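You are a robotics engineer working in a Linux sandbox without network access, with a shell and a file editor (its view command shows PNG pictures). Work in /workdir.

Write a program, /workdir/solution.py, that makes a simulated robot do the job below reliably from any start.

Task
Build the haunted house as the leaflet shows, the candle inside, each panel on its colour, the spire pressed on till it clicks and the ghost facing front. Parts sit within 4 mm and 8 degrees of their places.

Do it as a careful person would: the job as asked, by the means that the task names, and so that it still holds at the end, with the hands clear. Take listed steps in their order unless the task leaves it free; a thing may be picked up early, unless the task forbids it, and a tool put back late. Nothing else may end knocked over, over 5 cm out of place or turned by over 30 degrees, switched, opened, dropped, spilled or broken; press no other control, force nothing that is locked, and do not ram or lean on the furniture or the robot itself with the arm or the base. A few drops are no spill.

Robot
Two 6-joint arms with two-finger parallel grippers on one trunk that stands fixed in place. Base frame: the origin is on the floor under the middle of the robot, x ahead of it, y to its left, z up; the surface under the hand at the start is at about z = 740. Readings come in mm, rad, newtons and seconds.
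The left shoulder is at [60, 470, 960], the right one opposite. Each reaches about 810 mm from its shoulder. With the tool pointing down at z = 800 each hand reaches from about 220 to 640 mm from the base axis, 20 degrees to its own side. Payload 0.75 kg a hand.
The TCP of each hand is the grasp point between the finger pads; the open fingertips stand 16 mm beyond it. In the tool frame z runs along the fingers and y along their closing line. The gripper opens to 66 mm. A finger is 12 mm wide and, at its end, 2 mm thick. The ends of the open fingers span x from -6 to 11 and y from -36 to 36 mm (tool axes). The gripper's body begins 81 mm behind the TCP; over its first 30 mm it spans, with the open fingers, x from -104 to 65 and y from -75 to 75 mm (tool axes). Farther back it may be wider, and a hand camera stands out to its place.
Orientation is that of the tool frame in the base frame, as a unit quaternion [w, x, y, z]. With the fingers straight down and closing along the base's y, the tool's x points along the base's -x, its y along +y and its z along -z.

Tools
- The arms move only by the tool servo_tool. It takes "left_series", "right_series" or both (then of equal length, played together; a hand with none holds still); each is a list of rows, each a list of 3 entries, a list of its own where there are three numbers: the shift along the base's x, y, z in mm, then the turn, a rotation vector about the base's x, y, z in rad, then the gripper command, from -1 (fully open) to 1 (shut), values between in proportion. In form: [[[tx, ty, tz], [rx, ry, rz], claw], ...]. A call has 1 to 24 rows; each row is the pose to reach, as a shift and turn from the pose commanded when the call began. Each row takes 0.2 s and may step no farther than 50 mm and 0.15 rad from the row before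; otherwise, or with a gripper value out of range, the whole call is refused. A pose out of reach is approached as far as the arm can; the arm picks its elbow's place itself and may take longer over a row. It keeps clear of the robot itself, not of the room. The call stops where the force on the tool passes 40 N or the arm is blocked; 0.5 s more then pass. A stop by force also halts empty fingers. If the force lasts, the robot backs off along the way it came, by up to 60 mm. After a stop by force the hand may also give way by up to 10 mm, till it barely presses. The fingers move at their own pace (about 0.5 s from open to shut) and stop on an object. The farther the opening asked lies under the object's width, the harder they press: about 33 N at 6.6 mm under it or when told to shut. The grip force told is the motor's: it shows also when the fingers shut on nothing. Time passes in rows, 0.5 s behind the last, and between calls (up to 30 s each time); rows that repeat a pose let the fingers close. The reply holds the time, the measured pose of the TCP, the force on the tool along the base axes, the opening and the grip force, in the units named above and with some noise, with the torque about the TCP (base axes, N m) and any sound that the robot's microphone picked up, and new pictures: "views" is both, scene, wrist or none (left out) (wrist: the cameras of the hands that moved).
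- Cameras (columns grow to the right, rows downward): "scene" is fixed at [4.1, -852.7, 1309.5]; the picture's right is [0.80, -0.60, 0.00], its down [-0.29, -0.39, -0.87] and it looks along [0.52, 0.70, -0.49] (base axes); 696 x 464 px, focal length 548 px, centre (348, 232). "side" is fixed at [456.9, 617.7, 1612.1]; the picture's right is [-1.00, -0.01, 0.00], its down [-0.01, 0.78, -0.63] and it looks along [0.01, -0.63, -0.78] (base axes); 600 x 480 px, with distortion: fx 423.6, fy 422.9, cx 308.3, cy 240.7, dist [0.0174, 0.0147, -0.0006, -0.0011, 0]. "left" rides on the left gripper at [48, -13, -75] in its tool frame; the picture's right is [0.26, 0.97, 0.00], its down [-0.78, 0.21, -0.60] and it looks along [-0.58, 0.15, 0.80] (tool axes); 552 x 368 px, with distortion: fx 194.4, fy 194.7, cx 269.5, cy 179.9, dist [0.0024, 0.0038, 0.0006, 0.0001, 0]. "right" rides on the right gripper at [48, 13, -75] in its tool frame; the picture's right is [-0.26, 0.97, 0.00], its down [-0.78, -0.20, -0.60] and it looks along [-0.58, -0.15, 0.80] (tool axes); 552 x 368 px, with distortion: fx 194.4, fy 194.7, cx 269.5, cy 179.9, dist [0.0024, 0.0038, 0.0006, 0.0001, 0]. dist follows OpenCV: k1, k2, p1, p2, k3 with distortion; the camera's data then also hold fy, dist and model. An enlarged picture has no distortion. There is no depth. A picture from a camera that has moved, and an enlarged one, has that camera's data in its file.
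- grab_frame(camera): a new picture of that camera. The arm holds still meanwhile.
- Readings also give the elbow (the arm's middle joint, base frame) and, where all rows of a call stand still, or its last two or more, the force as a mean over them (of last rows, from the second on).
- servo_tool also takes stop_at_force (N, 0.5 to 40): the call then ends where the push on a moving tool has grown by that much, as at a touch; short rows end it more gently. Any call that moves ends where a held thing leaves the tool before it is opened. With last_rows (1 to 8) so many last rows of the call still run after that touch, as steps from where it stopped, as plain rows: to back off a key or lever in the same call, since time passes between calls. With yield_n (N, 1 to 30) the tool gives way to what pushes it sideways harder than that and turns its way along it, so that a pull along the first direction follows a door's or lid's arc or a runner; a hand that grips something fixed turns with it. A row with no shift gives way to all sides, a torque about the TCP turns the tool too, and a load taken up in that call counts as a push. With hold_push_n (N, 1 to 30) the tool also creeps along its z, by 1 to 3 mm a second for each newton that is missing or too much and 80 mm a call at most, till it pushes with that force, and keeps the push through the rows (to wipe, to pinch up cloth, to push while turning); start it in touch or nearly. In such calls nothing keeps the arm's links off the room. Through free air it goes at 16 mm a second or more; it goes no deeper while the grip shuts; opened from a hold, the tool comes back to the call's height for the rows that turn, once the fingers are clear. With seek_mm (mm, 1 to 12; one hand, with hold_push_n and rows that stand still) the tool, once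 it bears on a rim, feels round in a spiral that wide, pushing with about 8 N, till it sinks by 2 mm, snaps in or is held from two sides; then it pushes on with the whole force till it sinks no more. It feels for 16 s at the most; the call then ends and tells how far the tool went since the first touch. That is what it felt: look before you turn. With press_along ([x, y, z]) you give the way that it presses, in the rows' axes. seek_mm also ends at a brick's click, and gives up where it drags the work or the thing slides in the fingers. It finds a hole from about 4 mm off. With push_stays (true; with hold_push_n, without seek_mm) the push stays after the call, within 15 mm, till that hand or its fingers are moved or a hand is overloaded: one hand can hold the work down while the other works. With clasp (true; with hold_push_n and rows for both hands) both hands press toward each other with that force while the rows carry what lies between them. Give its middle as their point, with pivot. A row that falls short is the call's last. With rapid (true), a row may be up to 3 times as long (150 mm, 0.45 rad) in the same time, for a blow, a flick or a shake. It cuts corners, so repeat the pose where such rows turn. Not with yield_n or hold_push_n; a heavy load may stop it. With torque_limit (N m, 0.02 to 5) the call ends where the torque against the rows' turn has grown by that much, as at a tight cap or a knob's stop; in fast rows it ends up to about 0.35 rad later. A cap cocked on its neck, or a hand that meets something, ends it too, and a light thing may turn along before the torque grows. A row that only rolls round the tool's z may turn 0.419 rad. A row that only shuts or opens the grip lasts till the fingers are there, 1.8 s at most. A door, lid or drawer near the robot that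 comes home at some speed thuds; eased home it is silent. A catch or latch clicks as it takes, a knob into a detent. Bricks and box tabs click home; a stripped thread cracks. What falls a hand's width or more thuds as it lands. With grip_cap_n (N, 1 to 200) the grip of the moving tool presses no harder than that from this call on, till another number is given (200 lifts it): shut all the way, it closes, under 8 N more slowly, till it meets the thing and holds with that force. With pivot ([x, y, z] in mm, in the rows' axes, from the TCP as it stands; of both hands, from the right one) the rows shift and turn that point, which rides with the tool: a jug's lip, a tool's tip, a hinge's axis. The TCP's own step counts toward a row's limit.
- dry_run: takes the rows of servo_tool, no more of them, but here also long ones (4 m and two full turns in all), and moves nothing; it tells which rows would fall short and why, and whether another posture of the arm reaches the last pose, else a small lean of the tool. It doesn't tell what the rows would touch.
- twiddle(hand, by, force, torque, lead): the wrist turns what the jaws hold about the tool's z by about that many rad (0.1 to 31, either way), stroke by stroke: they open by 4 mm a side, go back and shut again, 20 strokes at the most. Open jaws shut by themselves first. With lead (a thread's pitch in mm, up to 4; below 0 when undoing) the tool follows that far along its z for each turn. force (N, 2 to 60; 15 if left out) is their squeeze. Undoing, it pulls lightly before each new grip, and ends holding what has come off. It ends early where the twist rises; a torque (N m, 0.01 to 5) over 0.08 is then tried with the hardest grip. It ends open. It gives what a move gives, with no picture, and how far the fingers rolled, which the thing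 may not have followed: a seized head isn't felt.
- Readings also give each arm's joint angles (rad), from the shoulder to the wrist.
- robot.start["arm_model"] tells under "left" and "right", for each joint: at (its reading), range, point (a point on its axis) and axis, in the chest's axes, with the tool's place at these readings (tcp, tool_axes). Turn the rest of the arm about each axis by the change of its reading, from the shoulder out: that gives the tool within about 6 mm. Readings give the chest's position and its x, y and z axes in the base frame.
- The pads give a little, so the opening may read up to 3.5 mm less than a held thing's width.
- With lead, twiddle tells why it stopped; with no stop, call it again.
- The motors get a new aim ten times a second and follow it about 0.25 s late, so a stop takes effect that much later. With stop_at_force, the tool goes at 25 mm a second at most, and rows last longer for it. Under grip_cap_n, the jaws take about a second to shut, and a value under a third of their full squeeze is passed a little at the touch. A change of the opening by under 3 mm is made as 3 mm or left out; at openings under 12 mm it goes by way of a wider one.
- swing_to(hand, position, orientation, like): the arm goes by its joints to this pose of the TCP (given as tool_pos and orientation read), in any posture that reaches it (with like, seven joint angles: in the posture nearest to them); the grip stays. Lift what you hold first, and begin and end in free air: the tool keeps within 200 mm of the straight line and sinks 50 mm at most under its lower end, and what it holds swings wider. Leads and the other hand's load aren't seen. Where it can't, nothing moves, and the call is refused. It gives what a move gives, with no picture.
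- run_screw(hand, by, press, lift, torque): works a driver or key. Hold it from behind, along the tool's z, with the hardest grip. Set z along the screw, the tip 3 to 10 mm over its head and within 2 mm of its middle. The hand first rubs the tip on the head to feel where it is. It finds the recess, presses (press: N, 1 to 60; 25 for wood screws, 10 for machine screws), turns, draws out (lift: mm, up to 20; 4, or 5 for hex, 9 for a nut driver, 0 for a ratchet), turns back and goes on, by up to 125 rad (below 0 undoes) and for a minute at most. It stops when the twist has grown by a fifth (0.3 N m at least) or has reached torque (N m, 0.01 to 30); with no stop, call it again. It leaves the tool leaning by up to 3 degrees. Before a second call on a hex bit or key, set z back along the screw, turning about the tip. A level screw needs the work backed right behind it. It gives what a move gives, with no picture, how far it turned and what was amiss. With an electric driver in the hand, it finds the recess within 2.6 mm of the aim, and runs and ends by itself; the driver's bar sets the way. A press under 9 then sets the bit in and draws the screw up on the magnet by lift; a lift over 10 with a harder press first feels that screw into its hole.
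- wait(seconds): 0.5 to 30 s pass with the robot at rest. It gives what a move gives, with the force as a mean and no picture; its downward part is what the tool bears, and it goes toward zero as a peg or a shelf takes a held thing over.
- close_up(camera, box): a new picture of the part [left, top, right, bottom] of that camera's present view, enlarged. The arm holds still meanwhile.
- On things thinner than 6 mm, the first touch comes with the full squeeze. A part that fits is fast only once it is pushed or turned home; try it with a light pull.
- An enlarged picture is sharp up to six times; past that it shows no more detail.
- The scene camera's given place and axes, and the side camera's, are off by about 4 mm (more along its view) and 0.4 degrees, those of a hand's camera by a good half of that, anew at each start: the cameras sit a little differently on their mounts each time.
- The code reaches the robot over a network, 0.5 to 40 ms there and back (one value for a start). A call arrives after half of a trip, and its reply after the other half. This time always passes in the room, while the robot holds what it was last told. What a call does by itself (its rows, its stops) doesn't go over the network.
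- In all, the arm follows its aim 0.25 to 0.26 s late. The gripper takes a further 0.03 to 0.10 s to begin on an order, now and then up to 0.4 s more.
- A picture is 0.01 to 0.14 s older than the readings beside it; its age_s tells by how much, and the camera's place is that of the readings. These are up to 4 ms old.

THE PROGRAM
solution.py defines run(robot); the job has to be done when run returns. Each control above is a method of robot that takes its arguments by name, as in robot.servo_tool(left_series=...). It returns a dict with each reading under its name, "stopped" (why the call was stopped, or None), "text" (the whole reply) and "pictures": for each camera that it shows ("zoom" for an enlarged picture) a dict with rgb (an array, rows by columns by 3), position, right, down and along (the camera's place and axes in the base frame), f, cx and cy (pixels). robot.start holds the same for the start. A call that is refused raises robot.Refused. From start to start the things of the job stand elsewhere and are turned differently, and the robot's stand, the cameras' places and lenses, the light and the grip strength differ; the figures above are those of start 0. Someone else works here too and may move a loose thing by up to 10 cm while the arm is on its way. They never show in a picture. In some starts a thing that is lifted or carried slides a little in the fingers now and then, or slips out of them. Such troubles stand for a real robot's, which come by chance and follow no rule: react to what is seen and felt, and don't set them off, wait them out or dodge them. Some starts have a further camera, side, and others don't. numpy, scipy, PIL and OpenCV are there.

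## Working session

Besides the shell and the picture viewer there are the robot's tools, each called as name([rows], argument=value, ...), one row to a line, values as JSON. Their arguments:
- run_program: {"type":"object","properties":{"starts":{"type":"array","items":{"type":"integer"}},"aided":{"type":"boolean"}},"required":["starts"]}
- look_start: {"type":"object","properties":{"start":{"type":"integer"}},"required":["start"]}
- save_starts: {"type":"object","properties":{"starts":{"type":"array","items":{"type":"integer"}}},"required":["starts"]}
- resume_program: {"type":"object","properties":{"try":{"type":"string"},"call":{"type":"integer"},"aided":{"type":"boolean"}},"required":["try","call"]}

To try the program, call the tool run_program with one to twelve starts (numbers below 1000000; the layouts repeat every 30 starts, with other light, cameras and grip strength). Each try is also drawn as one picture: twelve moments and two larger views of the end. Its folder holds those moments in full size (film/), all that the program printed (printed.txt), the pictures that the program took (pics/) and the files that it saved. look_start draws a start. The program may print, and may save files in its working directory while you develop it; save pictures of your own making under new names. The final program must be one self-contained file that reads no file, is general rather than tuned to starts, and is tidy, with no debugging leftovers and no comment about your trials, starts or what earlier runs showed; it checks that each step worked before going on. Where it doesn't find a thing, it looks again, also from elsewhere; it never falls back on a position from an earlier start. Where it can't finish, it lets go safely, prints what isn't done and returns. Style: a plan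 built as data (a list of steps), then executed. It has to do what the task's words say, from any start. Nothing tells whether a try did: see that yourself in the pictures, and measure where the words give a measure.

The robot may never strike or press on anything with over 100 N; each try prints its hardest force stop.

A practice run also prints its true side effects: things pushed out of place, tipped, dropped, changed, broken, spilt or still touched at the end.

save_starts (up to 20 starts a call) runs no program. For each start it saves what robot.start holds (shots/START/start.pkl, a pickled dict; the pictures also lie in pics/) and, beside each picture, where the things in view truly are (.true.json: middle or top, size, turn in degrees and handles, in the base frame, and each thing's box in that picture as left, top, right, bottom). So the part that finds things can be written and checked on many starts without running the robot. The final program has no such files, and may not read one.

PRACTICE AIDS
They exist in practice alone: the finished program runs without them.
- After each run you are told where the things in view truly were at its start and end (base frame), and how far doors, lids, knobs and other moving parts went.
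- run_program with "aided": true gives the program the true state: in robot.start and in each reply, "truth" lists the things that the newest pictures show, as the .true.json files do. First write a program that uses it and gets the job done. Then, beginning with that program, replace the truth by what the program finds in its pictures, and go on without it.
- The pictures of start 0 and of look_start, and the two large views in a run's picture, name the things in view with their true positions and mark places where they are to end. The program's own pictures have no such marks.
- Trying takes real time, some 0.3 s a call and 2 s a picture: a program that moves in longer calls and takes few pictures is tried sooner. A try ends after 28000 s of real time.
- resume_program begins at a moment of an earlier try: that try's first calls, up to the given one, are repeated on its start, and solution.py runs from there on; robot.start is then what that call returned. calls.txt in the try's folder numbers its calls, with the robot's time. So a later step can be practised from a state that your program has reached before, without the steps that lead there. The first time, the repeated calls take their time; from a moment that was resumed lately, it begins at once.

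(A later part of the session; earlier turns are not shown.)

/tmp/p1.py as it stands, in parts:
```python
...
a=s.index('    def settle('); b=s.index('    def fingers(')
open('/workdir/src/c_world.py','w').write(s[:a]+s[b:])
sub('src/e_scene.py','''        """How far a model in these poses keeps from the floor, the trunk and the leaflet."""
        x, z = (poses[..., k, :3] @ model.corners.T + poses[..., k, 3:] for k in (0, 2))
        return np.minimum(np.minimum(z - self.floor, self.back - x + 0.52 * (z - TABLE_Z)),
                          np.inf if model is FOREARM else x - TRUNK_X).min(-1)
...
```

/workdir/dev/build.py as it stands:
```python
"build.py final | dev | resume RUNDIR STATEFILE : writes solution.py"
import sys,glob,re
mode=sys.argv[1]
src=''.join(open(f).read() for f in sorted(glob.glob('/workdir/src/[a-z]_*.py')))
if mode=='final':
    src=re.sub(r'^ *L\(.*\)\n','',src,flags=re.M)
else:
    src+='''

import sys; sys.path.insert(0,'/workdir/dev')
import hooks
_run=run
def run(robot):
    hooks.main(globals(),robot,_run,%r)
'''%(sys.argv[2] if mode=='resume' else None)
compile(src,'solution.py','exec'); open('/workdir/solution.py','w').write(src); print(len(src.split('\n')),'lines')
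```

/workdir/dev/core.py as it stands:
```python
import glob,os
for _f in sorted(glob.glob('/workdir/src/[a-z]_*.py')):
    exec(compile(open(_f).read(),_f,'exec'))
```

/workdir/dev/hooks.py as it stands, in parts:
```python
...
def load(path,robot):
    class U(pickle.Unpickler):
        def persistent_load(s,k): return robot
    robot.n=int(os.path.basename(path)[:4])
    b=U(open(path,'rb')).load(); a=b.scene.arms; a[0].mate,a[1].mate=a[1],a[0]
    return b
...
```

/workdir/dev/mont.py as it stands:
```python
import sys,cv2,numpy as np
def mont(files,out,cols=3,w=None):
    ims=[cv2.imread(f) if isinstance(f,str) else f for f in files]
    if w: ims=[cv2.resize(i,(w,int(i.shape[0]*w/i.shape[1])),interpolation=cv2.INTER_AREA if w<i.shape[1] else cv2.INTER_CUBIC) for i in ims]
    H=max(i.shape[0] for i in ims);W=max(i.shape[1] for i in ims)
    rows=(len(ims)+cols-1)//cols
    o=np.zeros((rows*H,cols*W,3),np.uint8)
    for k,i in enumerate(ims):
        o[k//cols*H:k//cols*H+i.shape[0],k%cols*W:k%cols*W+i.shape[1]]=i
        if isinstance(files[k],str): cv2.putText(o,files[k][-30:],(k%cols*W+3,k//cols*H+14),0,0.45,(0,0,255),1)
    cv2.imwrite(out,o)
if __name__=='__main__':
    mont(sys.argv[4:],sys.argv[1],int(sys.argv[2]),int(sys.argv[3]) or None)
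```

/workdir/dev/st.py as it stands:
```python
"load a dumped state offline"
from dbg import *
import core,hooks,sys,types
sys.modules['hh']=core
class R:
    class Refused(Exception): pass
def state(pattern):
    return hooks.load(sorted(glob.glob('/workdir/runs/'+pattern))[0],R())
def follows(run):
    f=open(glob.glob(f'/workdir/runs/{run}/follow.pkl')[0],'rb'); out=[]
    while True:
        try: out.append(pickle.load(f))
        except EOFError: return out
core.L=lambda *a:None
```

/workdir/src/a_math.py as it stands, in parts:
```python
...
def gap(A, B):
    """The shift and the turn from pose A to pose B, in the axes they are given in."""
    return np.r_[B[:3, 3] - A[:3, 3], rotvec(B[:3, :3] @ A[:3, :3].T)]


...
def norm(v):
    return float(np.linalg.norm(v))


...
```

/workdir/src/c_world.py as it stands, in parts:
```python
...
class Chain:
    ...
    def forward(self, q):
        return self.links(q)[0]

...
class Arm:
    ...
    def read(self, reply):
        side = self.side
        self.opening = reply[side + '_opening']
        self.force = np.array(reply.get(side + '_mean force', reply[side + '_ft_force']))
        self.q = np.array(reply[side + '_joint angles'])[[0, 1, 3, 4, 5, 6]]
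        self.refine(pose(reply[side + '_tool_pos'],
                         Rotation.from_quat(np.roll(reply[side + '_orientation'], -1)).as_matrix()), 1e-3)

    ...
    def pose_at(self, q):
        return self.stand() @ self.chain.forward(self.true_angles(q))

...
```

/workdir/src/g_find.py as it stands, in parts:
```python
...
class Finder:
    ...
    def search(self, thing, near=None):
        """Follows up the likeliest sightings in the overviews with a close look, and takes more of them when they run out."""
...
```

View /tmp/m1.png

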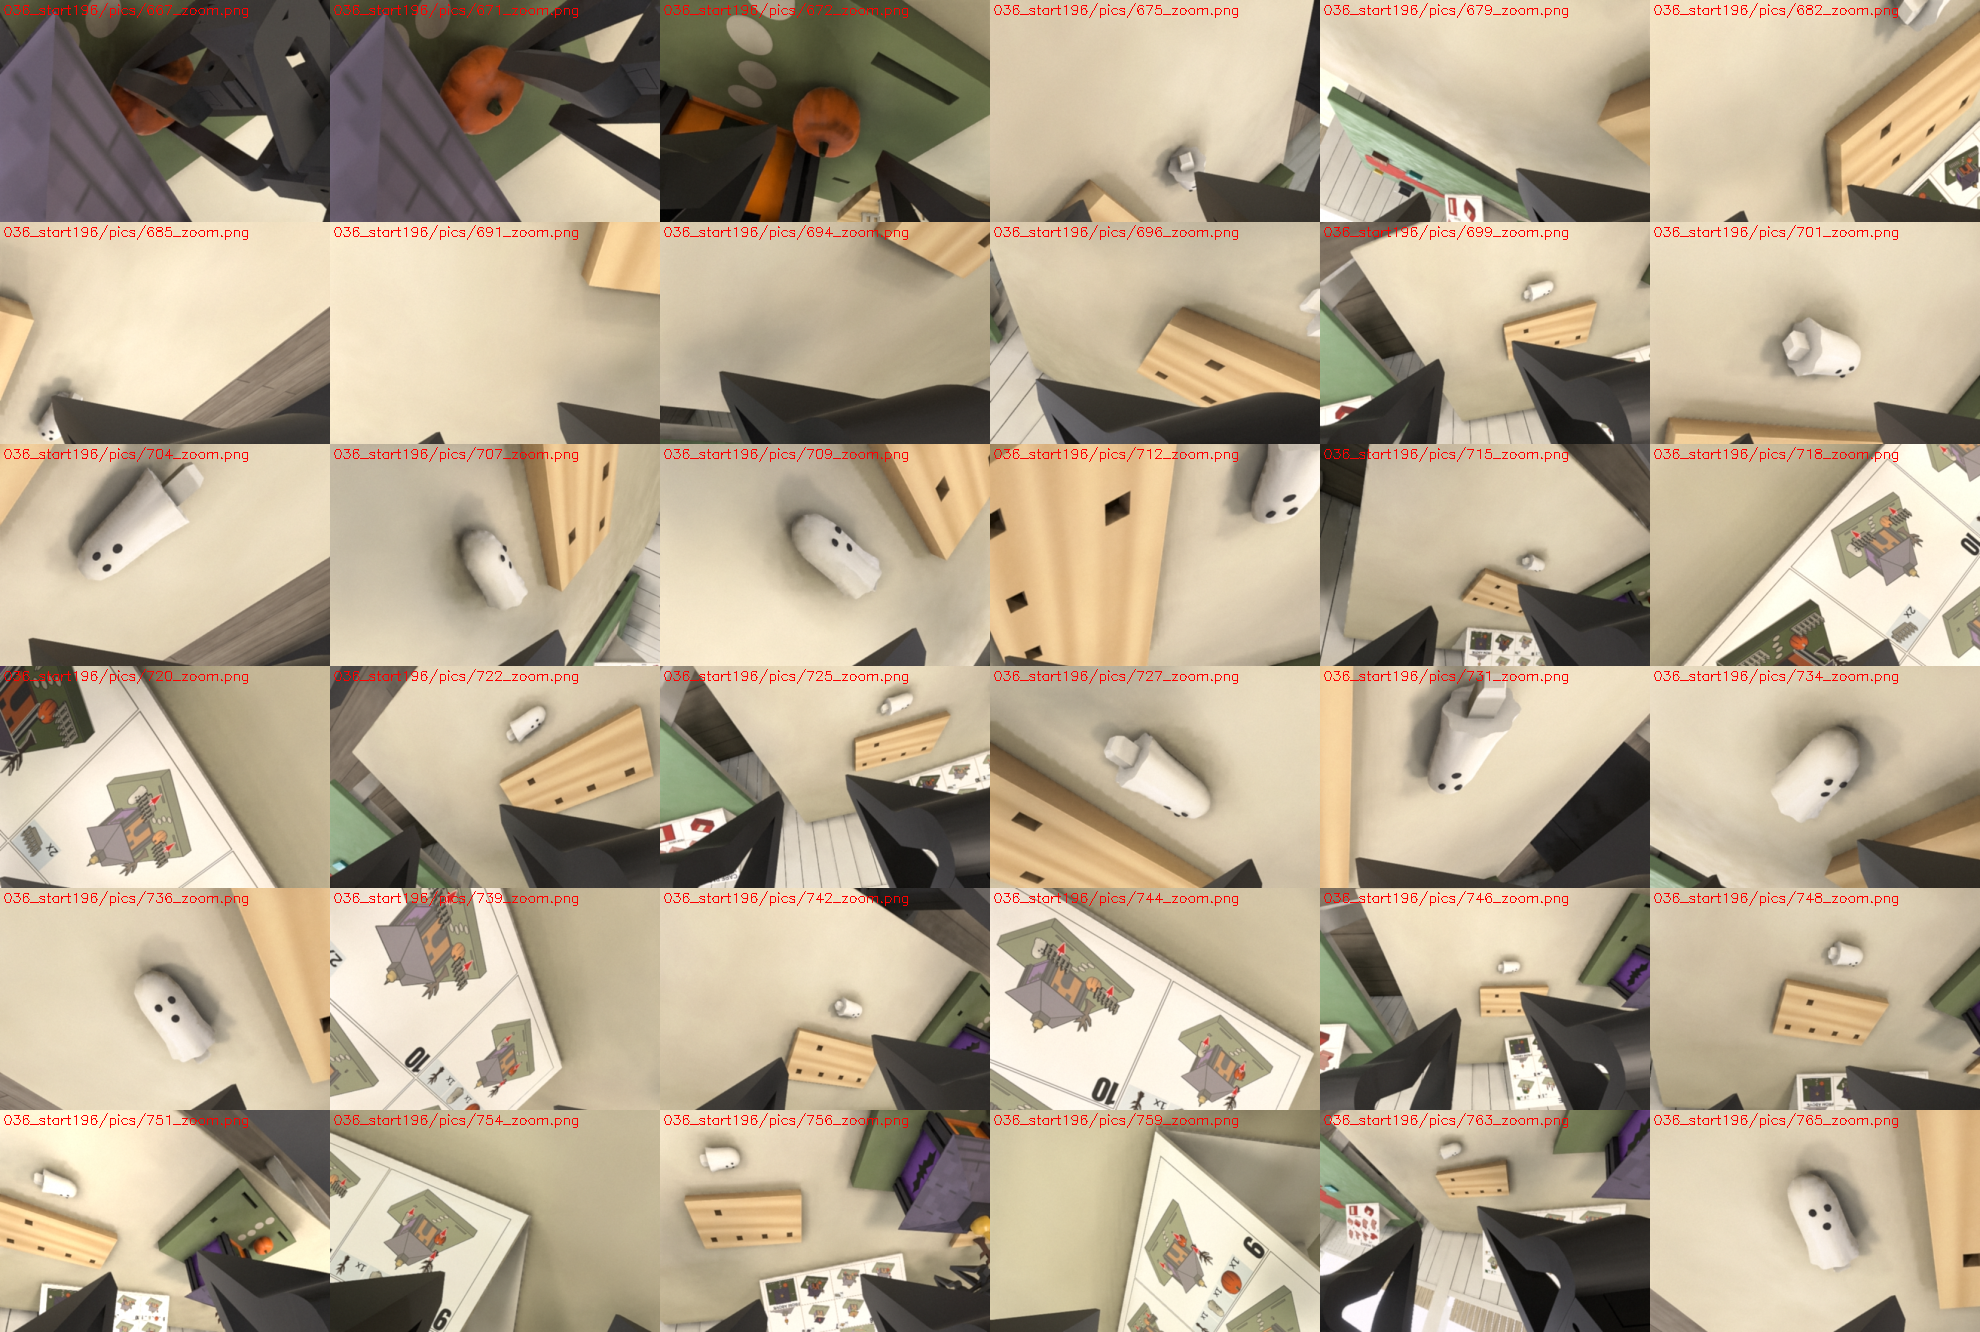

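```bash
cd /workdir; python dev/build.py dev; cat dev/flags; cat dev/nsteps
```

```text
2648 lines
nopress:start145 noway:start140
20
```

run_program(starts=[196,198])

```text
start 196: the program ran to its end; ended at 1302 s after 795 calls; force stops 0; side effects: none; picture: runs/037_start196/film.png
truly, at the start (base frame, mm): haunted house base middle [506.0, -20.0, 761.0], turned -102.0 degrees; battery candle middle [370.0, 185.0, 767.0], turned 90.0 degrees; corner post middle [570.0, -228.0, 810.0], turned -90.0 degrees; corner post middle [570.0, -286.0, 810.0], turned -90.0 degrees; corner post middle [570.0, -344.0, 810.0], turned -90.0 degrees; corner post middle [570.0, -402.0, 810.0], turned -90.0 degrees; door panel middle [567.0, 401.0, 795.0], turned -87.0 degrees; bat panel middle [471.0, 396.0, 795.0], turned -87.0 degrees; cat panel middle [615.0, 404.0, 795.0], turned -87.0 degrees; web panel middle [519.0, 398.0, 795.0], turned -87.0 degrees; ceiling plate middle [330.0, 365.0, 784.0], turned -98.0 degrees; house roof middle [355.0, -333.0, 775.0], turned 106.0 degrees; bare tree middle [624.0, 280.0, 811.0], turned -87.0 degrees; little ghost middle [420.0, -469.0, 773.0], turned 69.0 degrees; picket fence middle [481.0, 272.0, 773.0], turned -87.0 degrees; picket fence middle [553.0, 276.0, 773.0], turned -87.0 degrees
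truly, at the end (base frame, mm): haunted house base middle [374.0, 54.0, 761.0], turned -98.0 degrees; battery candle middle [413.0, 49.0, 785.0], turned -46.0 degrees; corner post middle [371.0, 105.0, 822.0], turned -8.0 degrees; corner post middle [357.0, 6.0, 822.0], turned -8.0 degrees; corner post middle [470.0, 91.0, 822.0], turned -98.0 degrees; corner post middle [456.0, -8.0, 822.0], turned -8.0 degrees; door panel middle [364.0, 55.0, 821.0], turned -98.0 degrees; bat panel middle [407.0, -1.0, 821.0], turned 172.0 degrees; cat panel middle [421.0, 98.0, 821.0], turned -8.0 degrees; web panel middle [463.0, 41.0, 821.0], turned 82.0 degrees; ceiling plate middle [413.0, 48.0, 916.0], turned 82.0 degrees; house roof middle [414.0, 48.0, 913.0], turned -98.0 degrees; bare tree middle [429.0, 155.0, 823.0], turned -98.0 degrees; little ghost middle [335.0, -48.0, 792.0], turned -98.0 degrees; picket fence middle [292.0, 151.0, 785.0], turned -98.0 degrees; picket fence middle [268.0, -17.0, 785.0], turned -98.0 degrees
The haunted house is built.
time 1267 cpu 114

start 198: the program ran to its end; ended at 701 s after 401 calls; force stops 0; side effects: none; picture: runs/037_start198/film.png
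truly, at the start (base frame, mm): haunted house base middle [472.0, 84.0, 761.0], turned -97.0 degrees; battery candle middle [305.0, 223.0, 767.0], turned 130.0 degrees; corner post middle [567.0, -162.0, 810.0], turned -73.0 degrees; corner post middle [584.0, -218.0, 810.0], turned -73.0 degrees; corner post middle [600.0, -273.0, 810.0], turned -73.0 degrees; corner post middle [617.0, -329.0, 810.0], turned -73.0 degrees; door panel middle [576.0, 499.0, 795.0], turned -93.0 degrees; bat panel middle [480.0, 504.0, 795.0], turned -93.0 degrees; cat panel middle [624.0, 496.0, 795.0], turned -93.0 degrees; web panel middle [528.0, 501.0, 795.0], turned -93.0 degrees; ceiling plate middle [326.0, 466.0, 784.0], turned 80.0 degrees; house roof middle [344.0, -235.0, 775.0], turned -140.0 degrees; bare tree middle [619.0, 372.0, 811.0], turned -93.0 degrees; little ghost middle [544.0, -320.0, 780.0], turned -73.0 degrees; picket fence middle [475.0, 380.0, 773.0], turned -93.0 degrees; picket fence middle [547.0, 376.0, 773.0], turned -93.0 degrees
truly, at the end (base frame, mm): haunted house base middle [365.0, 70.0, 761.0], turned -98.0 degrees; battery candle middle [404.0, 64.0, 785.0], turned -173.0 degrees; corner post middle [362.0, 121.0, 822.0], turned -8.0 degrees; corner post middle [348.0, 22.0, 822.0], turned -9.0 degrees; corner post middle [461.0, 106.0, 822.0], turned -9.0 degrees; corner post middle [446.0, 7.0, 822.0], turned -8.0 degrees; door panel middle [576.0, 499.0, 795.0], turned -93.0 degrees; bat panel middle [480.0, 504.0, 795.0], turned -93.0 degrees; cat panel middle [631.0, 496.0, 795.0], turned -93.0 degrees; web panel middle [528.0, 501.0, 795.0], turned -93.0 degrees; ceiling plate middle [326.0, 466.0, 784.0], turned 80.0 degrees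; house roof middle [344.0, -235.0, 775.0], turned -140.0 degrees; bare tree middle [619.0, 372.0, 811.0], turned -93.0 degrees; little ghost middle [545.0, -320.0, 780.0], turned -73.0 degrees; picket fence middle [475.0, 380.0, 773.0], turned -93.0 degrees; picket fence middle [547.0, 376.0, 773.0], turned -93.0 degrees
the yellow panel is not where it was; trying again
there is no way to move the yellow panel; trying again
there is no way to move the yellow panel; trying again
there is no way to move the yellow panel; trying again
there is no way to move the yellow panel; trying again
there is no way to move the yellow panel; trying again
there is no way to move the yellow panel; trying again
there is no way to move the yellow panel; trying again
there is no way to move the yellow panel; trying again
there is no way to move the yellow panel; trying again
there is no way to move the yellow panel; trying again
there is no way to move the yellow panel; trying again
Stopped: the yellow panel is not in its place. Not done: install yellow panel, install green panel, install orange panel, install purple panel, install ceiling, install roof, install spire, install pumpkin, install ghost, install tree, install fence 1, install fence 2, inspect base
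time 680 cpu 84
```

```bash
cd /workdir; sed -n '/===== slide panel rack/,$p' runs/037_start198/log.txt | head -24 | cut -c1-200; grep -E 'panel rack' runs/037_start198/log.txt | head -8 | cut -c1-200; python - <<'EOF'
import pickle,numpy as np,re,glob
np.set_printoptions(precision=1,suppress=True,linewidth=200)
log=open('/workdir/runs/037_start198/log.txt').read()
n=int(re.search(r'p(\d+) l',log[log.index('install yellow'):]).group(1))
for k in range(n,n+5):
    d=pickle.load(open('/workdir/runs/037_start198/fit/%03d.pkl'%k,'rb'))
    Y=d['things']['yellow panel']; R=d['things']['panel rack']; H=d['hands']['left'][0]
    print(k,'rack',R[:3,3],'yellow',Y[:3,3],Y[:3,2]*57,'hand',H[:3,3],'hand in panel',(np.linalg.inv(Y)@H)[:3,3],d['hands']['left'][2]*57)
import sys; sys.path.insert(0,'dev')
from mont import mont
mont(['/workdir/runs/037_start198/fit/%03d.jpg'%k for k in range(n,n+4)],'/tmp/m1.png',2,800)
EOF
```

```text
 524 ===== slide panel rack 314 cpu 70
 527 ===== install yellow panel 314 cpu 73
 527 route yellow panel 1.4 14.0 [('left', array([418., 108., 772.]), array([ 0.,  0., 63.]))]
 546   p107 l panel rack sh 0.99 n 96 su 7 [-2.   3.1 -0.1  0.1  0.1 -0. ]
 546   p107 l yellow panel sh 1.00 n 46 su 0 [-0.2 -0.   0.   0.3 -1.3 -0.1]
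 549   p108 l panel rack sh 0.63 n 37 su 13 [-1.2  4.1 -0.   0.1  0.1  0.8]
 549   p108 l panel rack sh 0.78 n 45 su 3 [-2.3  5.5 -0.   0.   0.  -0. ]
 549   p108 l yellow panel sh 0.00 n 0 su 0 [-0.  0. -0. -0. -0.  0.]
 549   p108 l yellow panel sh 0.00 n 0 su 0 [-0.  0.  0. -0. -0.  0.]
 549   p108 l yellow panel sh 0.08 n 3 su 3 [-11.4   0.7  -0.   -0.2  -2.7  -0. ]
 549 TROUBLE the yellow panel is not where it was
 555   p109 l panel rack sh 0.91 n 162 su 5 [ 1.6 -1.9  0.9 -0.2 -0.1 -0.6]
 560   p110 l yellow panel sh 0.94 n 66 su 14 [ 1.4 -0.6  0.9  0.8  7.4  0.1]
 560 route yellow panel inf 14.0 [('left', array([419., 108., 772.]), array([-18.,   0.,  63.]))]
 560 route yellow panel inf 6.0 [('left', array([419., 108., 772.]), array([-18.,   0.,  63.]))]
 560 TROUBLE there is no way to move the yellow panel
 564   p111 l panel rack sh 0.95 n 195 su 2 [ 0.1 -2.1  0.2 -0.1 -0.1 -0.1]
 570   p112 l yellow panel sh 1.00 n 53 su 0 [ 0.4  0.   0.  -0.4  0.6 -0. ]
 571 route yellow panel inf 14.0 [('left', array([419., 108., 772.]), array([-18.,   0.,  63.]))]
 571 route yellow panel inf 6.0 [('left', array([419., 108., 772.]), array([-18.,   0.,  63.]))]
 571 TROUBLE there is no way to move the yellow panel
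 578   p113 l panel rack sh 0.89 n 198 su 1 [-0.1 -0.6  0.5 -0.  -0.  -0.1]
 586   p114 l yellow panel sh 0.98 n 67 su 0 [-0.2  0.8  0.1 -0.   0.   0.2]
 587 route yellow panel inf 14.0 [('left', array([419., 108., 772.]), array([-18.,   0.,  63.]))]
  75   p21 l panel rack sh 0.78 n 384 su 3 [-0.6  0.9 -1.4 -1.2 -0.9  2.4]
  75   p21 l panel rack sh 0.15 n 88 su 10 [ 1.2 10.5 -0.5 -1.8  1.  13.6]
  75   p21 l panel rack sh 0.12 n 64 su 1 [-3.  -2.1  0.4  0.3  0.3  3. ]
  76   p21 l panel rack sh 0.87 n 247 su 6 [ 0.6 -0.8  0.5 -0.   0.1 -0.4]
  80   p22 l panel rack sh 0.96 n 257 su 2 [ 0.8 -0.3  0.7  0.3 -0.1 -0.1]
  80 search panel rack True
 524 ===== slide panel rack 314 cpu 70
 546   p107 l panel rack sh 0.99 n 96 su 7 [-2.   3.1 -0.1  0.1  0.1 -0. ]
107 rack [562.9 430.2 759.9] yellow [639.2 487.  746.2] [-0.3  0.1 57. ] hand [640.4 487.2 929.7] hand in panel [  0.    2.1 183.4] [ -2.2  56.7  22.5  -0.8 102.7 -93. ]
108 rack [561.6 431.8 759.9] yellow [637.7 488.6 746.2] [-1.6 -0.2 57. ] hand [630.3 488.1 850.1] hand in panel [  0.4  -4.5 104. ] [ -2.2  52.1  46.6  -1.1  83.6 -92.9]
109 rack [561.  433.8 759.9] yellow [636.4 491.4 746.2] [-1.5 -0.3 57. ] hand [ 527.9  558.  1025.2] hand in panel [ -61.9 -104.8  281.4] [-18.5  28.2  58.2  17.4 102.4 -35.8]
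110 rack [562. 433. 760.] yellow [637.9 489.9 746.2] [-1.5 -0.3 57. ] hand [560.6 400.5 963.4] hand in panel [ 93.  -65.1 219.7] [ 19.1  27.   75.6 -33.4  78.3  38.8]
111 rack [562.2 432.8 760. ] yellow [638.5 489.4 746.5] [ 6.  -1.1 56.7] hand [424.3 340.6 994.4] hand in panel [ 160.1 -228.9  226.9] [ 34.5   3.4 104.3 -34.5  74.9  41.9]
```

View /tmp/m1.png

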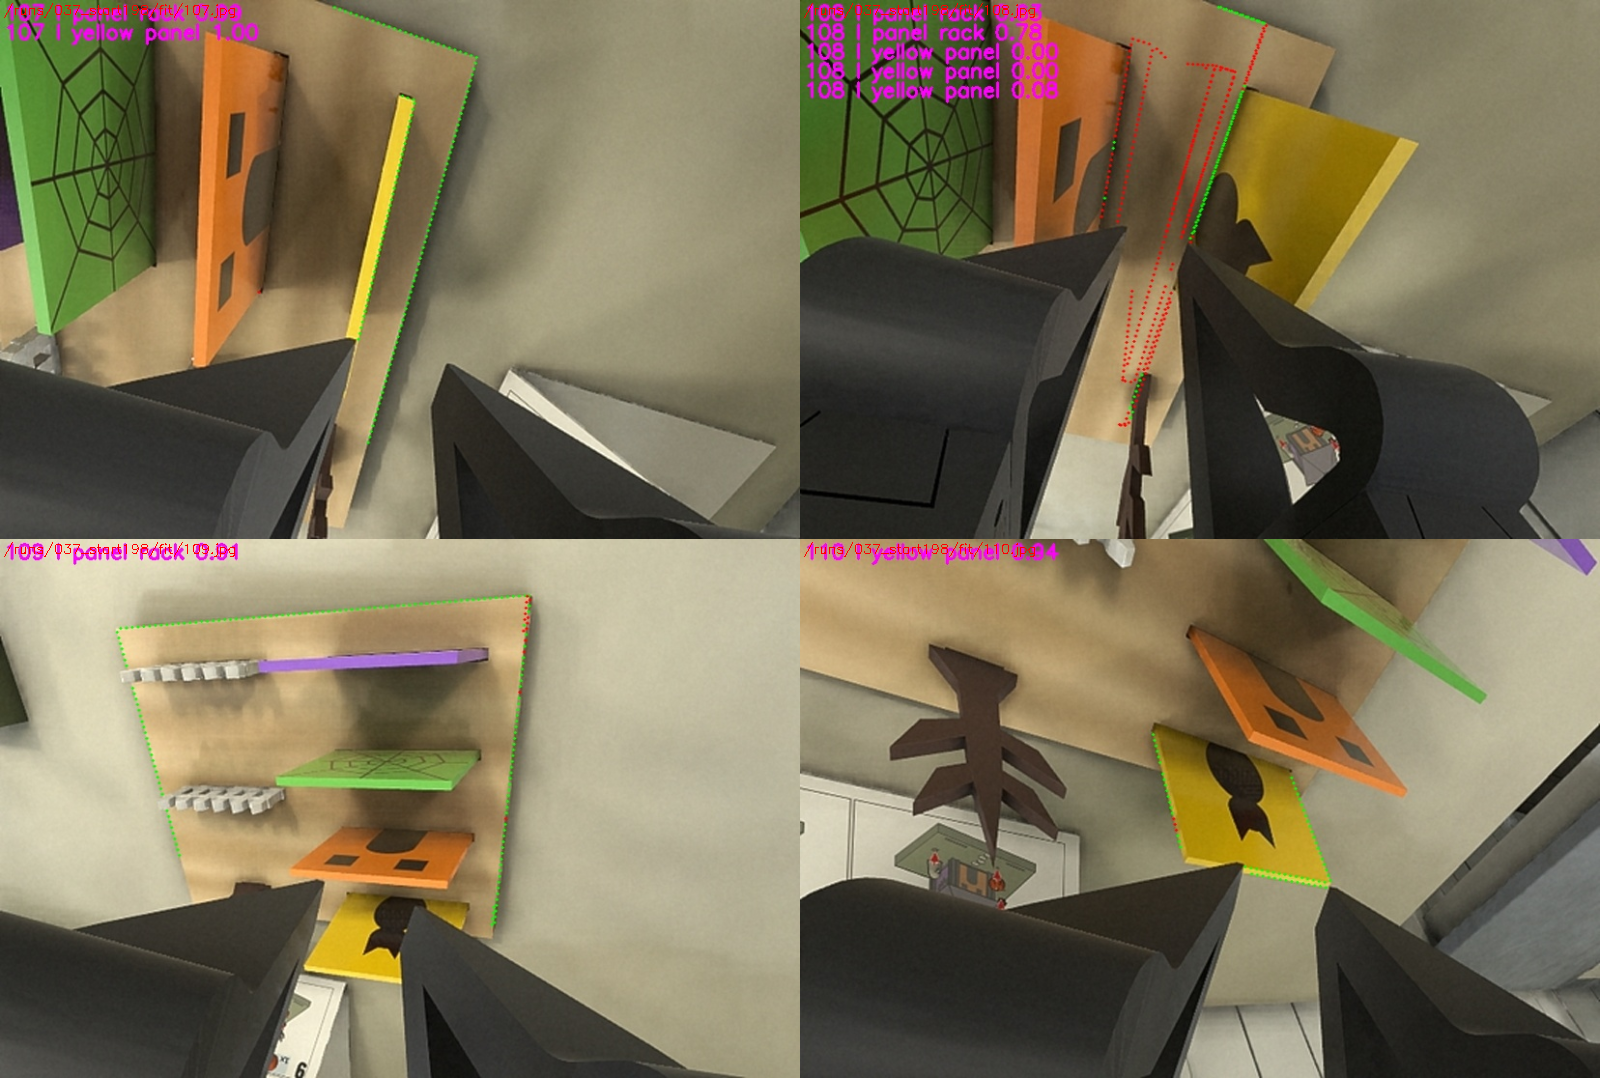

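```bash
cd /workdir/dev; cat > t95.py <<'EOF'
from st import *
np.set_printoptions(precision=1,suppress=True,linewidth=200)
b=state('037_start198/state/*install_yellow_panel.pkl'); arm=b.scene.arms[0]; ch=arm.chain
print('errors',arm.errors[:6]*57,arm.errors[6:12]*1e3,arm.errors[18:24]*[1,1,1,57,57,57], 'lean',ch.lean*57)
F=[f for f in follows('037_start198') if 527<f['t']<556 and f['side']=='left']
for f in F:
    print('t %.0f'%f['t'],len(f['path']),'q0',f['q0']*57,'lag0',f['lag0']*1e3)
    print('    goal',f['path'][-1]*57,'miss mrad',(f['q']-f['path'][-1])*1e3,'lag',f['lag']*1e3,'xyz',core.gap(ch.forward(f['path'][-1]),ch.forward(f['q']))[:3],'F',f['force'])
    print('    band',f['band'][0]*1e3,f['band'][1]*1e3)
f=F[1]
for q in f['path']: print(q*57, arm.pose_at(q)[:3,3])
EOF
python t95.py
```

```text
errors [ 0.6 -0.3 -0.3  0.8 -3.9 -2.2] [ 0.  -0.3 -0.2  2.6  2.2  0. ] [-2.7  0.5  2.4  0.1  0.6  0. ] lean 11.173750869114963
t 546 36 q0 [ 62.7   7.8  95.1 -21.3  54.   96.4] lag0 [-3.2  6.7  3.9  9.8  2.2 -7.8]
    goal [ -2.   56.7  23.1  -0.5 102.9 -92.7] miss mrad [ -1.3   0.8 -11.8  -3.6  -1.7  -4.7] lag [ 1.2  8.6  1.7 -6.9 -6.8 -2.1] xyz [2.  1.5 2.9] F [ 2.7 -0.2  1.1]
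    band [-2.5  7.8 -0.5 -3.3 -5.  -3. ] [ 2.5 54.7 13.5  2.   3.1  2.6]
t 549 6 q0 [ -2.2  56.7  22.5  -0.8 102.7 -93. ] lag0 [ 0.   8.   2.7 -7.7 -8.1 -3.3]
    goal [ -2.1  52.2  45.3  -0.9  84.1 -92.8] miss mrad [-0.6 -0.  20.3 -2.2 -5.3  0.8] lag [-3.1  7.6 19.8 -0.1 -2.2 -2.2] xyz [-3.9  0.6 -5.8] F [-6.2 -1.3 -1.4]
    band [-2.5  7.6 -0.5 -3.2 -5.  -3. ] [ 2.5 53.7 13.5  2.1  3.1  2.6]
t 555 16 q0 [ -2.2  52.1  46.6  -1.1  83.6 -92.9] lag0 [-4.4  6.1 22.3 -1.7 -4.5 -4.7]
    goal [-18.5  28.   58.9  17.5 102.  -35.9] miss mrad [  2.6   4.5 -14.   -2.8   7.6   3.6] lag [  5.1  49.8 -14.5  -7.7   2.3   0.6] xyz [ 1.2 -0.2  1.7] F [4.9 2.3 1.1]
    band [-2.5  5.7 -0.5 -4.9 -5.3 -3. ] [ 2.5 45.4 13.5  0.4  2.8  2.6]
[ -2.1  54.5  29.2  -0.8  98.2 -93. ] [639.2 487.1 917. ]
[ -2.1  53.3  33.8  -0.8  94.7 -93. ] [638.1 487.  904.8]
[ -2.1  52.6  37.5  -0.9  91.7 -92.9] [637.1 486.9 892.5]
[ -2.1  52.3  40.5  -0.9  88.9 -92.9] [636.  486.9 880.2]
[ -2.1  52.1  43.   -0.9  86.4 -92.9] [635.  486.8 868. ]
[ -2.1  52.2  45.3  -0.9  84.1 -92.8] [633.9 486.7 855.7]
```

```bash
cd /workdir/dev; cat > t96.py <<'EOF'
from st import *
np.set_printoptions(precision=1,suppress=True,linewidth=200)
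b=state('037_start198/state/*install_yellow_panel.pkl'); ch={a.side:a.chain for a in b.scene.arms}
for f in [f for f in follows('037_start198') if 540<f['t']<600 and f['side']=='left']:
    print('t %.0f'%f['t'],len(f['path']),'bend %.2f->%.2f'%(f['q0'][2]-.195,f['path'][-1][2]-.195),'miss',(f['q']-f['path'][-1])*1e3,'lag',f['lag']*1e3)
rows=[]
for run in sorted(glob.glob('/workdir/runs/03[2-4]_start*')):
    F=follows(run.split('/')[-1])
    for f in F:
        if f['free'] and len(f['path'])>1:
            c=ch[f['side']]; g=f['path'][-1]; x=core.gap(c.forward(g),c.forward(f['q']))[:3]
            rows.append((f['q0'][2]-.195,g[2]-.195,np.sign(g[2]-f['path'][max(-3,-len(f['path']))][2]),(f['q']-g)[2]*1e3,np.linalg.norm(x[:2]),np.linalg.norm(x),len(f['path'])))
R=np.array(rows); print(len(R))
for name,col in (('goal',1),('start',0)):
  for lo,hi in ((0,.25),(.25,.35),(.35,.5),(.5,.7),(.7,1),(1,3)):
    for s in (-1,1):
        m=(R[:,col]>=lo)&(R[:,col]<hi)&(R[:,2]==s)
        if m.any(): print(name,lo,hi,s,m.sum(),'elbow miss %.1f +- %.1f'%(R[m,3].mean(),R[m,3].std()),'xy miss p50 %.1f p95 %.1f max %.1f'%tuple(np.percentile(R[m,4],[50,95,100])))
EOF
python t96.py
```

```text
t 546 36 bend 1.47->0.21 miss [ -1.3   0.8 -11.8  -3.6  -1.7  -4.7] lag [ 1.2  8.6  1.7 -6.9 -6.8 -2.1]
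t 549 6 bend 0.20->0.60 miss [-0.6 -0.  20.3 -2.2 -5.3  0.8] lag [-3.1  7.6 19.8 -0.1 -2.2 -2.2]
t 555 16 bend 0.62->0.84 miss [  2.6   4.5 -14.   -2.8   7.6   3.6] lag [  5.1  49.8 -14.5  -7.7   2.3   0.6]
t 560 16 bend 0.83->1.13 miss [ 0.5 -5.9 -1.9  1.7 -1.1  4.8] lag [-2.  39.2 -2.4  7.1  2.1  1.8]
t 564 9 bend 1.13->1.64 miss [-8.2  5.5 -6.1  3.2 -2.  -5.2] lag [-10.7  37.9  -6.6   8.6   1.   -8.2]
t 570 22 bend 1.64->0.78 miss [ 0.6 -1.9  1.3 -0.6  2.3  0.4] lag [ 3.1  5.2 14.8  6.5 -3.3 -2.6]
t 578 30 bend 0.78->1.49 miss [ 0.4  1.  -1.8 -2.9 -1.4  2.2] lag [ 2.9 33.4 -2.3 -6.4  3.1  4.8]
t 586 20 bend 1.49->1.58 miss [ 0.8 -3.5  0.4  7.4  1.6 -6.8] lag [-1.7  0.5 -0.1 12.   6.1 -9.8]
t 596 28 bend 1.58->1.83 miss [ 1.5 -2.1  0.2 -1.7 -0.2  7.2] lag [ 4.  25.1 -0.3 -6.9 -3.9  9.8]
11233
goal 0 0.25 -1 1 elbow miss 5.6 +- 0.0 xy miss p50 0.9 p95 0.9 max 0.9
goal 0.25 0.35 -1 13 elbow miss -0.1 +- 14.2 xy miss p50 1.1 p95 1.8 max 1.8
goal 0.35 0.5 -1 28 elbow miss 3.0 +- 9.4 xy miss p50 1.0 p95 2.0 max 2.5
goal 0.35 0.5 1 33 elbow miss 0.5 +- 15.0 xy miss p50 0.8 p95 2.9 max 4.9
goal 0.5 0.7 -1 280 elbow miss 1.2 +- 8.8 xy miss p50 1.1 p95 2.6 max 4.0
goal 0.5 0.7 1 403 elbow miss 1.6 +- 7.9 xy miss p50 0.9 p95 2.4 max 3.6
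goal 0.7 1 -1 1622 elbow miss 1.7 +- 7.2 xy miss p50 1.0 p95 3.7 max 5.3
goal 0.7 1 1 1851 elbow miss 0.4 +- 6.3 xy miss p50 0.8 p95 2.0 max 4.4
goal 1 3 -1 2494 elbow miss -0.5 +- 4.4 xy miss p50 1.0 p95 2.4 max 4.6
goal 1 3 1 4508 elbow miss -0.8 +- 4.1 xy miss p50 0.9 p95 2.1 max 4.3
start 0 0.25 1 2 elbow miss -5.6 +- 2.3 xy miss p50 0.9 p95 1.1 max 1.1
start 0.25 0.35 1 12 elbow miss -0.6 +- 10.9 xy miss p50 0.8 p95 2.2 max 2.4
start 0.35 0.5 -1 9 elbow miss 1.1 +- 6.4 xy miss p50 1.1 p95 1.7 max 2.1
start 0.35 0.5 1 50 elbow miss 0.0 +- 11.5 xy miss p50 0.9 p95 2.4 max 3.0
start 0.5 0.7 -1 134 elbow miss -0.9 +- 6.3 xy miss p50 0.9 p95 3.1 max 4.0
start 0.5 0.7 1 528 elbow miss 0.9 +- 7.0 xy miss p50 0.9 p95 2.4 max 3.6
start 0.7 1 -1 1038 elbow miss 1.5 +- 6.9 xy miss p50 1.0 p95 3.8 max 5.3
start 0.7 1 1 2375 elbow miss 0.0 +- 5.6 xy miss p50 0.8 p95 2.1 max 4.4
start 1 3 -1 3257 elbow miss 0.1 +- 5.8 xy miss p50 1.0 p95 2.4 max 5.0
start 1 3 1 3828 elbow miss -0.7 +- 4.3 xy miss p50 0.9 p95 2.1 max 4.9
```

```bash
cd /workdir; grep -E '=====|route|tow' runs/037_start196/log.txt | cut -c1-170; python dev/mont.py /tmp/m1.png 4 480 $(ls runs/036_start196/film/*.png | head -11) $(ls runs/037_start196/film/09*.png)
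```

```text
   0 ===== survey base 0 cpu 0
 128 ===== install candle 82 cpu 19
 129 route candle 3.1 14.0 [('left', array([546., -22., 758.]), array([ 0.,  0., 28.]))]
 177 ===== slide base 122 cpu 21
 204 tow [-140.8   75.7    0.    -0.     0.     3.3]
 210 route pumpkin 0.5 14.0 [('left', array([398., 240., 740.]), array([ 0.,  0., 19.]))]
 290 towed [-140.4   78.1    0. ] [-134.3   75.5    0. ] 3.214900241449017 [ 4.  -8.9  4.5]
 307 ===== install post 1 179 cpu 62
 308 route post 1 0.3 14.0 [('right', array([370., 108., 772.]), array([ 0.,  0., 76.]))]
 359 ===== install post 2 210 cpu 65
 359 route post 2 0.0 14.0 [('right', array([357.,   9., 772.]), array([ 0.,  0., 76.]))]
 410 ===== install post 3 242 cpu 67
 411 route post 3 1.1 14.0 [('right', array([469.,  95., 772.]), array([ 0.,  0., 76.]))]
 467 ===== install post 4 273 cpu 69
 467 route post 4 0.1 14.0 [('right', array([456.,  -4., 772.]), array([ 0.,  0., 76.]))]
 522 ===== slide panel rack 303 cpu 71
 525 ===== install yellow panel 303 cpu 74
 525 route yellow panel 0.1 14.0 [('left', array([419., 102., 772.]), array([ 0.,  0., 63.]))]
 629 ===== install green panel 357 cpu 77
 629 route green panel 1.2 14.0 [('left', array([462.,  46., 772.]), array([-18.,   0.,  73.]))]
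 698 ===== install orange panel 402 cpu 80
 699 route orange panel 0.1 14.0 [('left', array([363.,  58., 772.]), array([ 0.,  0., 63.]))]
 754 ===== install purple panel 440 cpu 84
 755 route purple panel 0.9 14.0 [('left', array([406.,   3., 772.]), array([-18.,   0.,  63.]))]
 804 ===== install ceiling 478 cpu 86
 805 route ceiling 0.3 14.0 [('left', array([413.,  52., 872.]), array([ 0.,  0., 42.]))]
 853 ===== install roof 514 cpu 90
 853 route roof 0.5 14.0 [('right', array([413.,  52., 878.]), array([ 0.,  0., 59.]))]
 912 ===== install spire 554 cpu 92
 913 route spire 3.3 14.0 [('right', array([413.,  52., 948.]), array([ 0.,  0., 16.]))]
 979 ===== install pumpkin 600 cpu 95
 980 route pumpkin 2.0 14.0 [('left', array([324., 114., 772.]), array([-1.,  0., 19.]))]
1036 ===== install ghost 641 cpu 99
1044 route ghost 0.2 14.0 [('right', array([334., -44., 772.]), array([ 1., -0., 33.]))]
1093 ===== install tree 681 cpu 103
1093 route tree 0.3 14.0 [('left', array([427., 159., 772.]), array([ 0.,  0., 52.]))]
1138 ===== install fence 1 712 cpu 106
1138 route fence 1 0.6 14.0 [('left', array([290., 154., 772.]), array([-14.,   0.,  23.]))]
1185 ===== install fence 2 745 cpu 108
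1185 route fence 2 0.9 14.0 [('left', array([268., -15., 772.]), array([ 0.,  0., 23.]))]
1237 ===== inspect base 778 cpu 112
```

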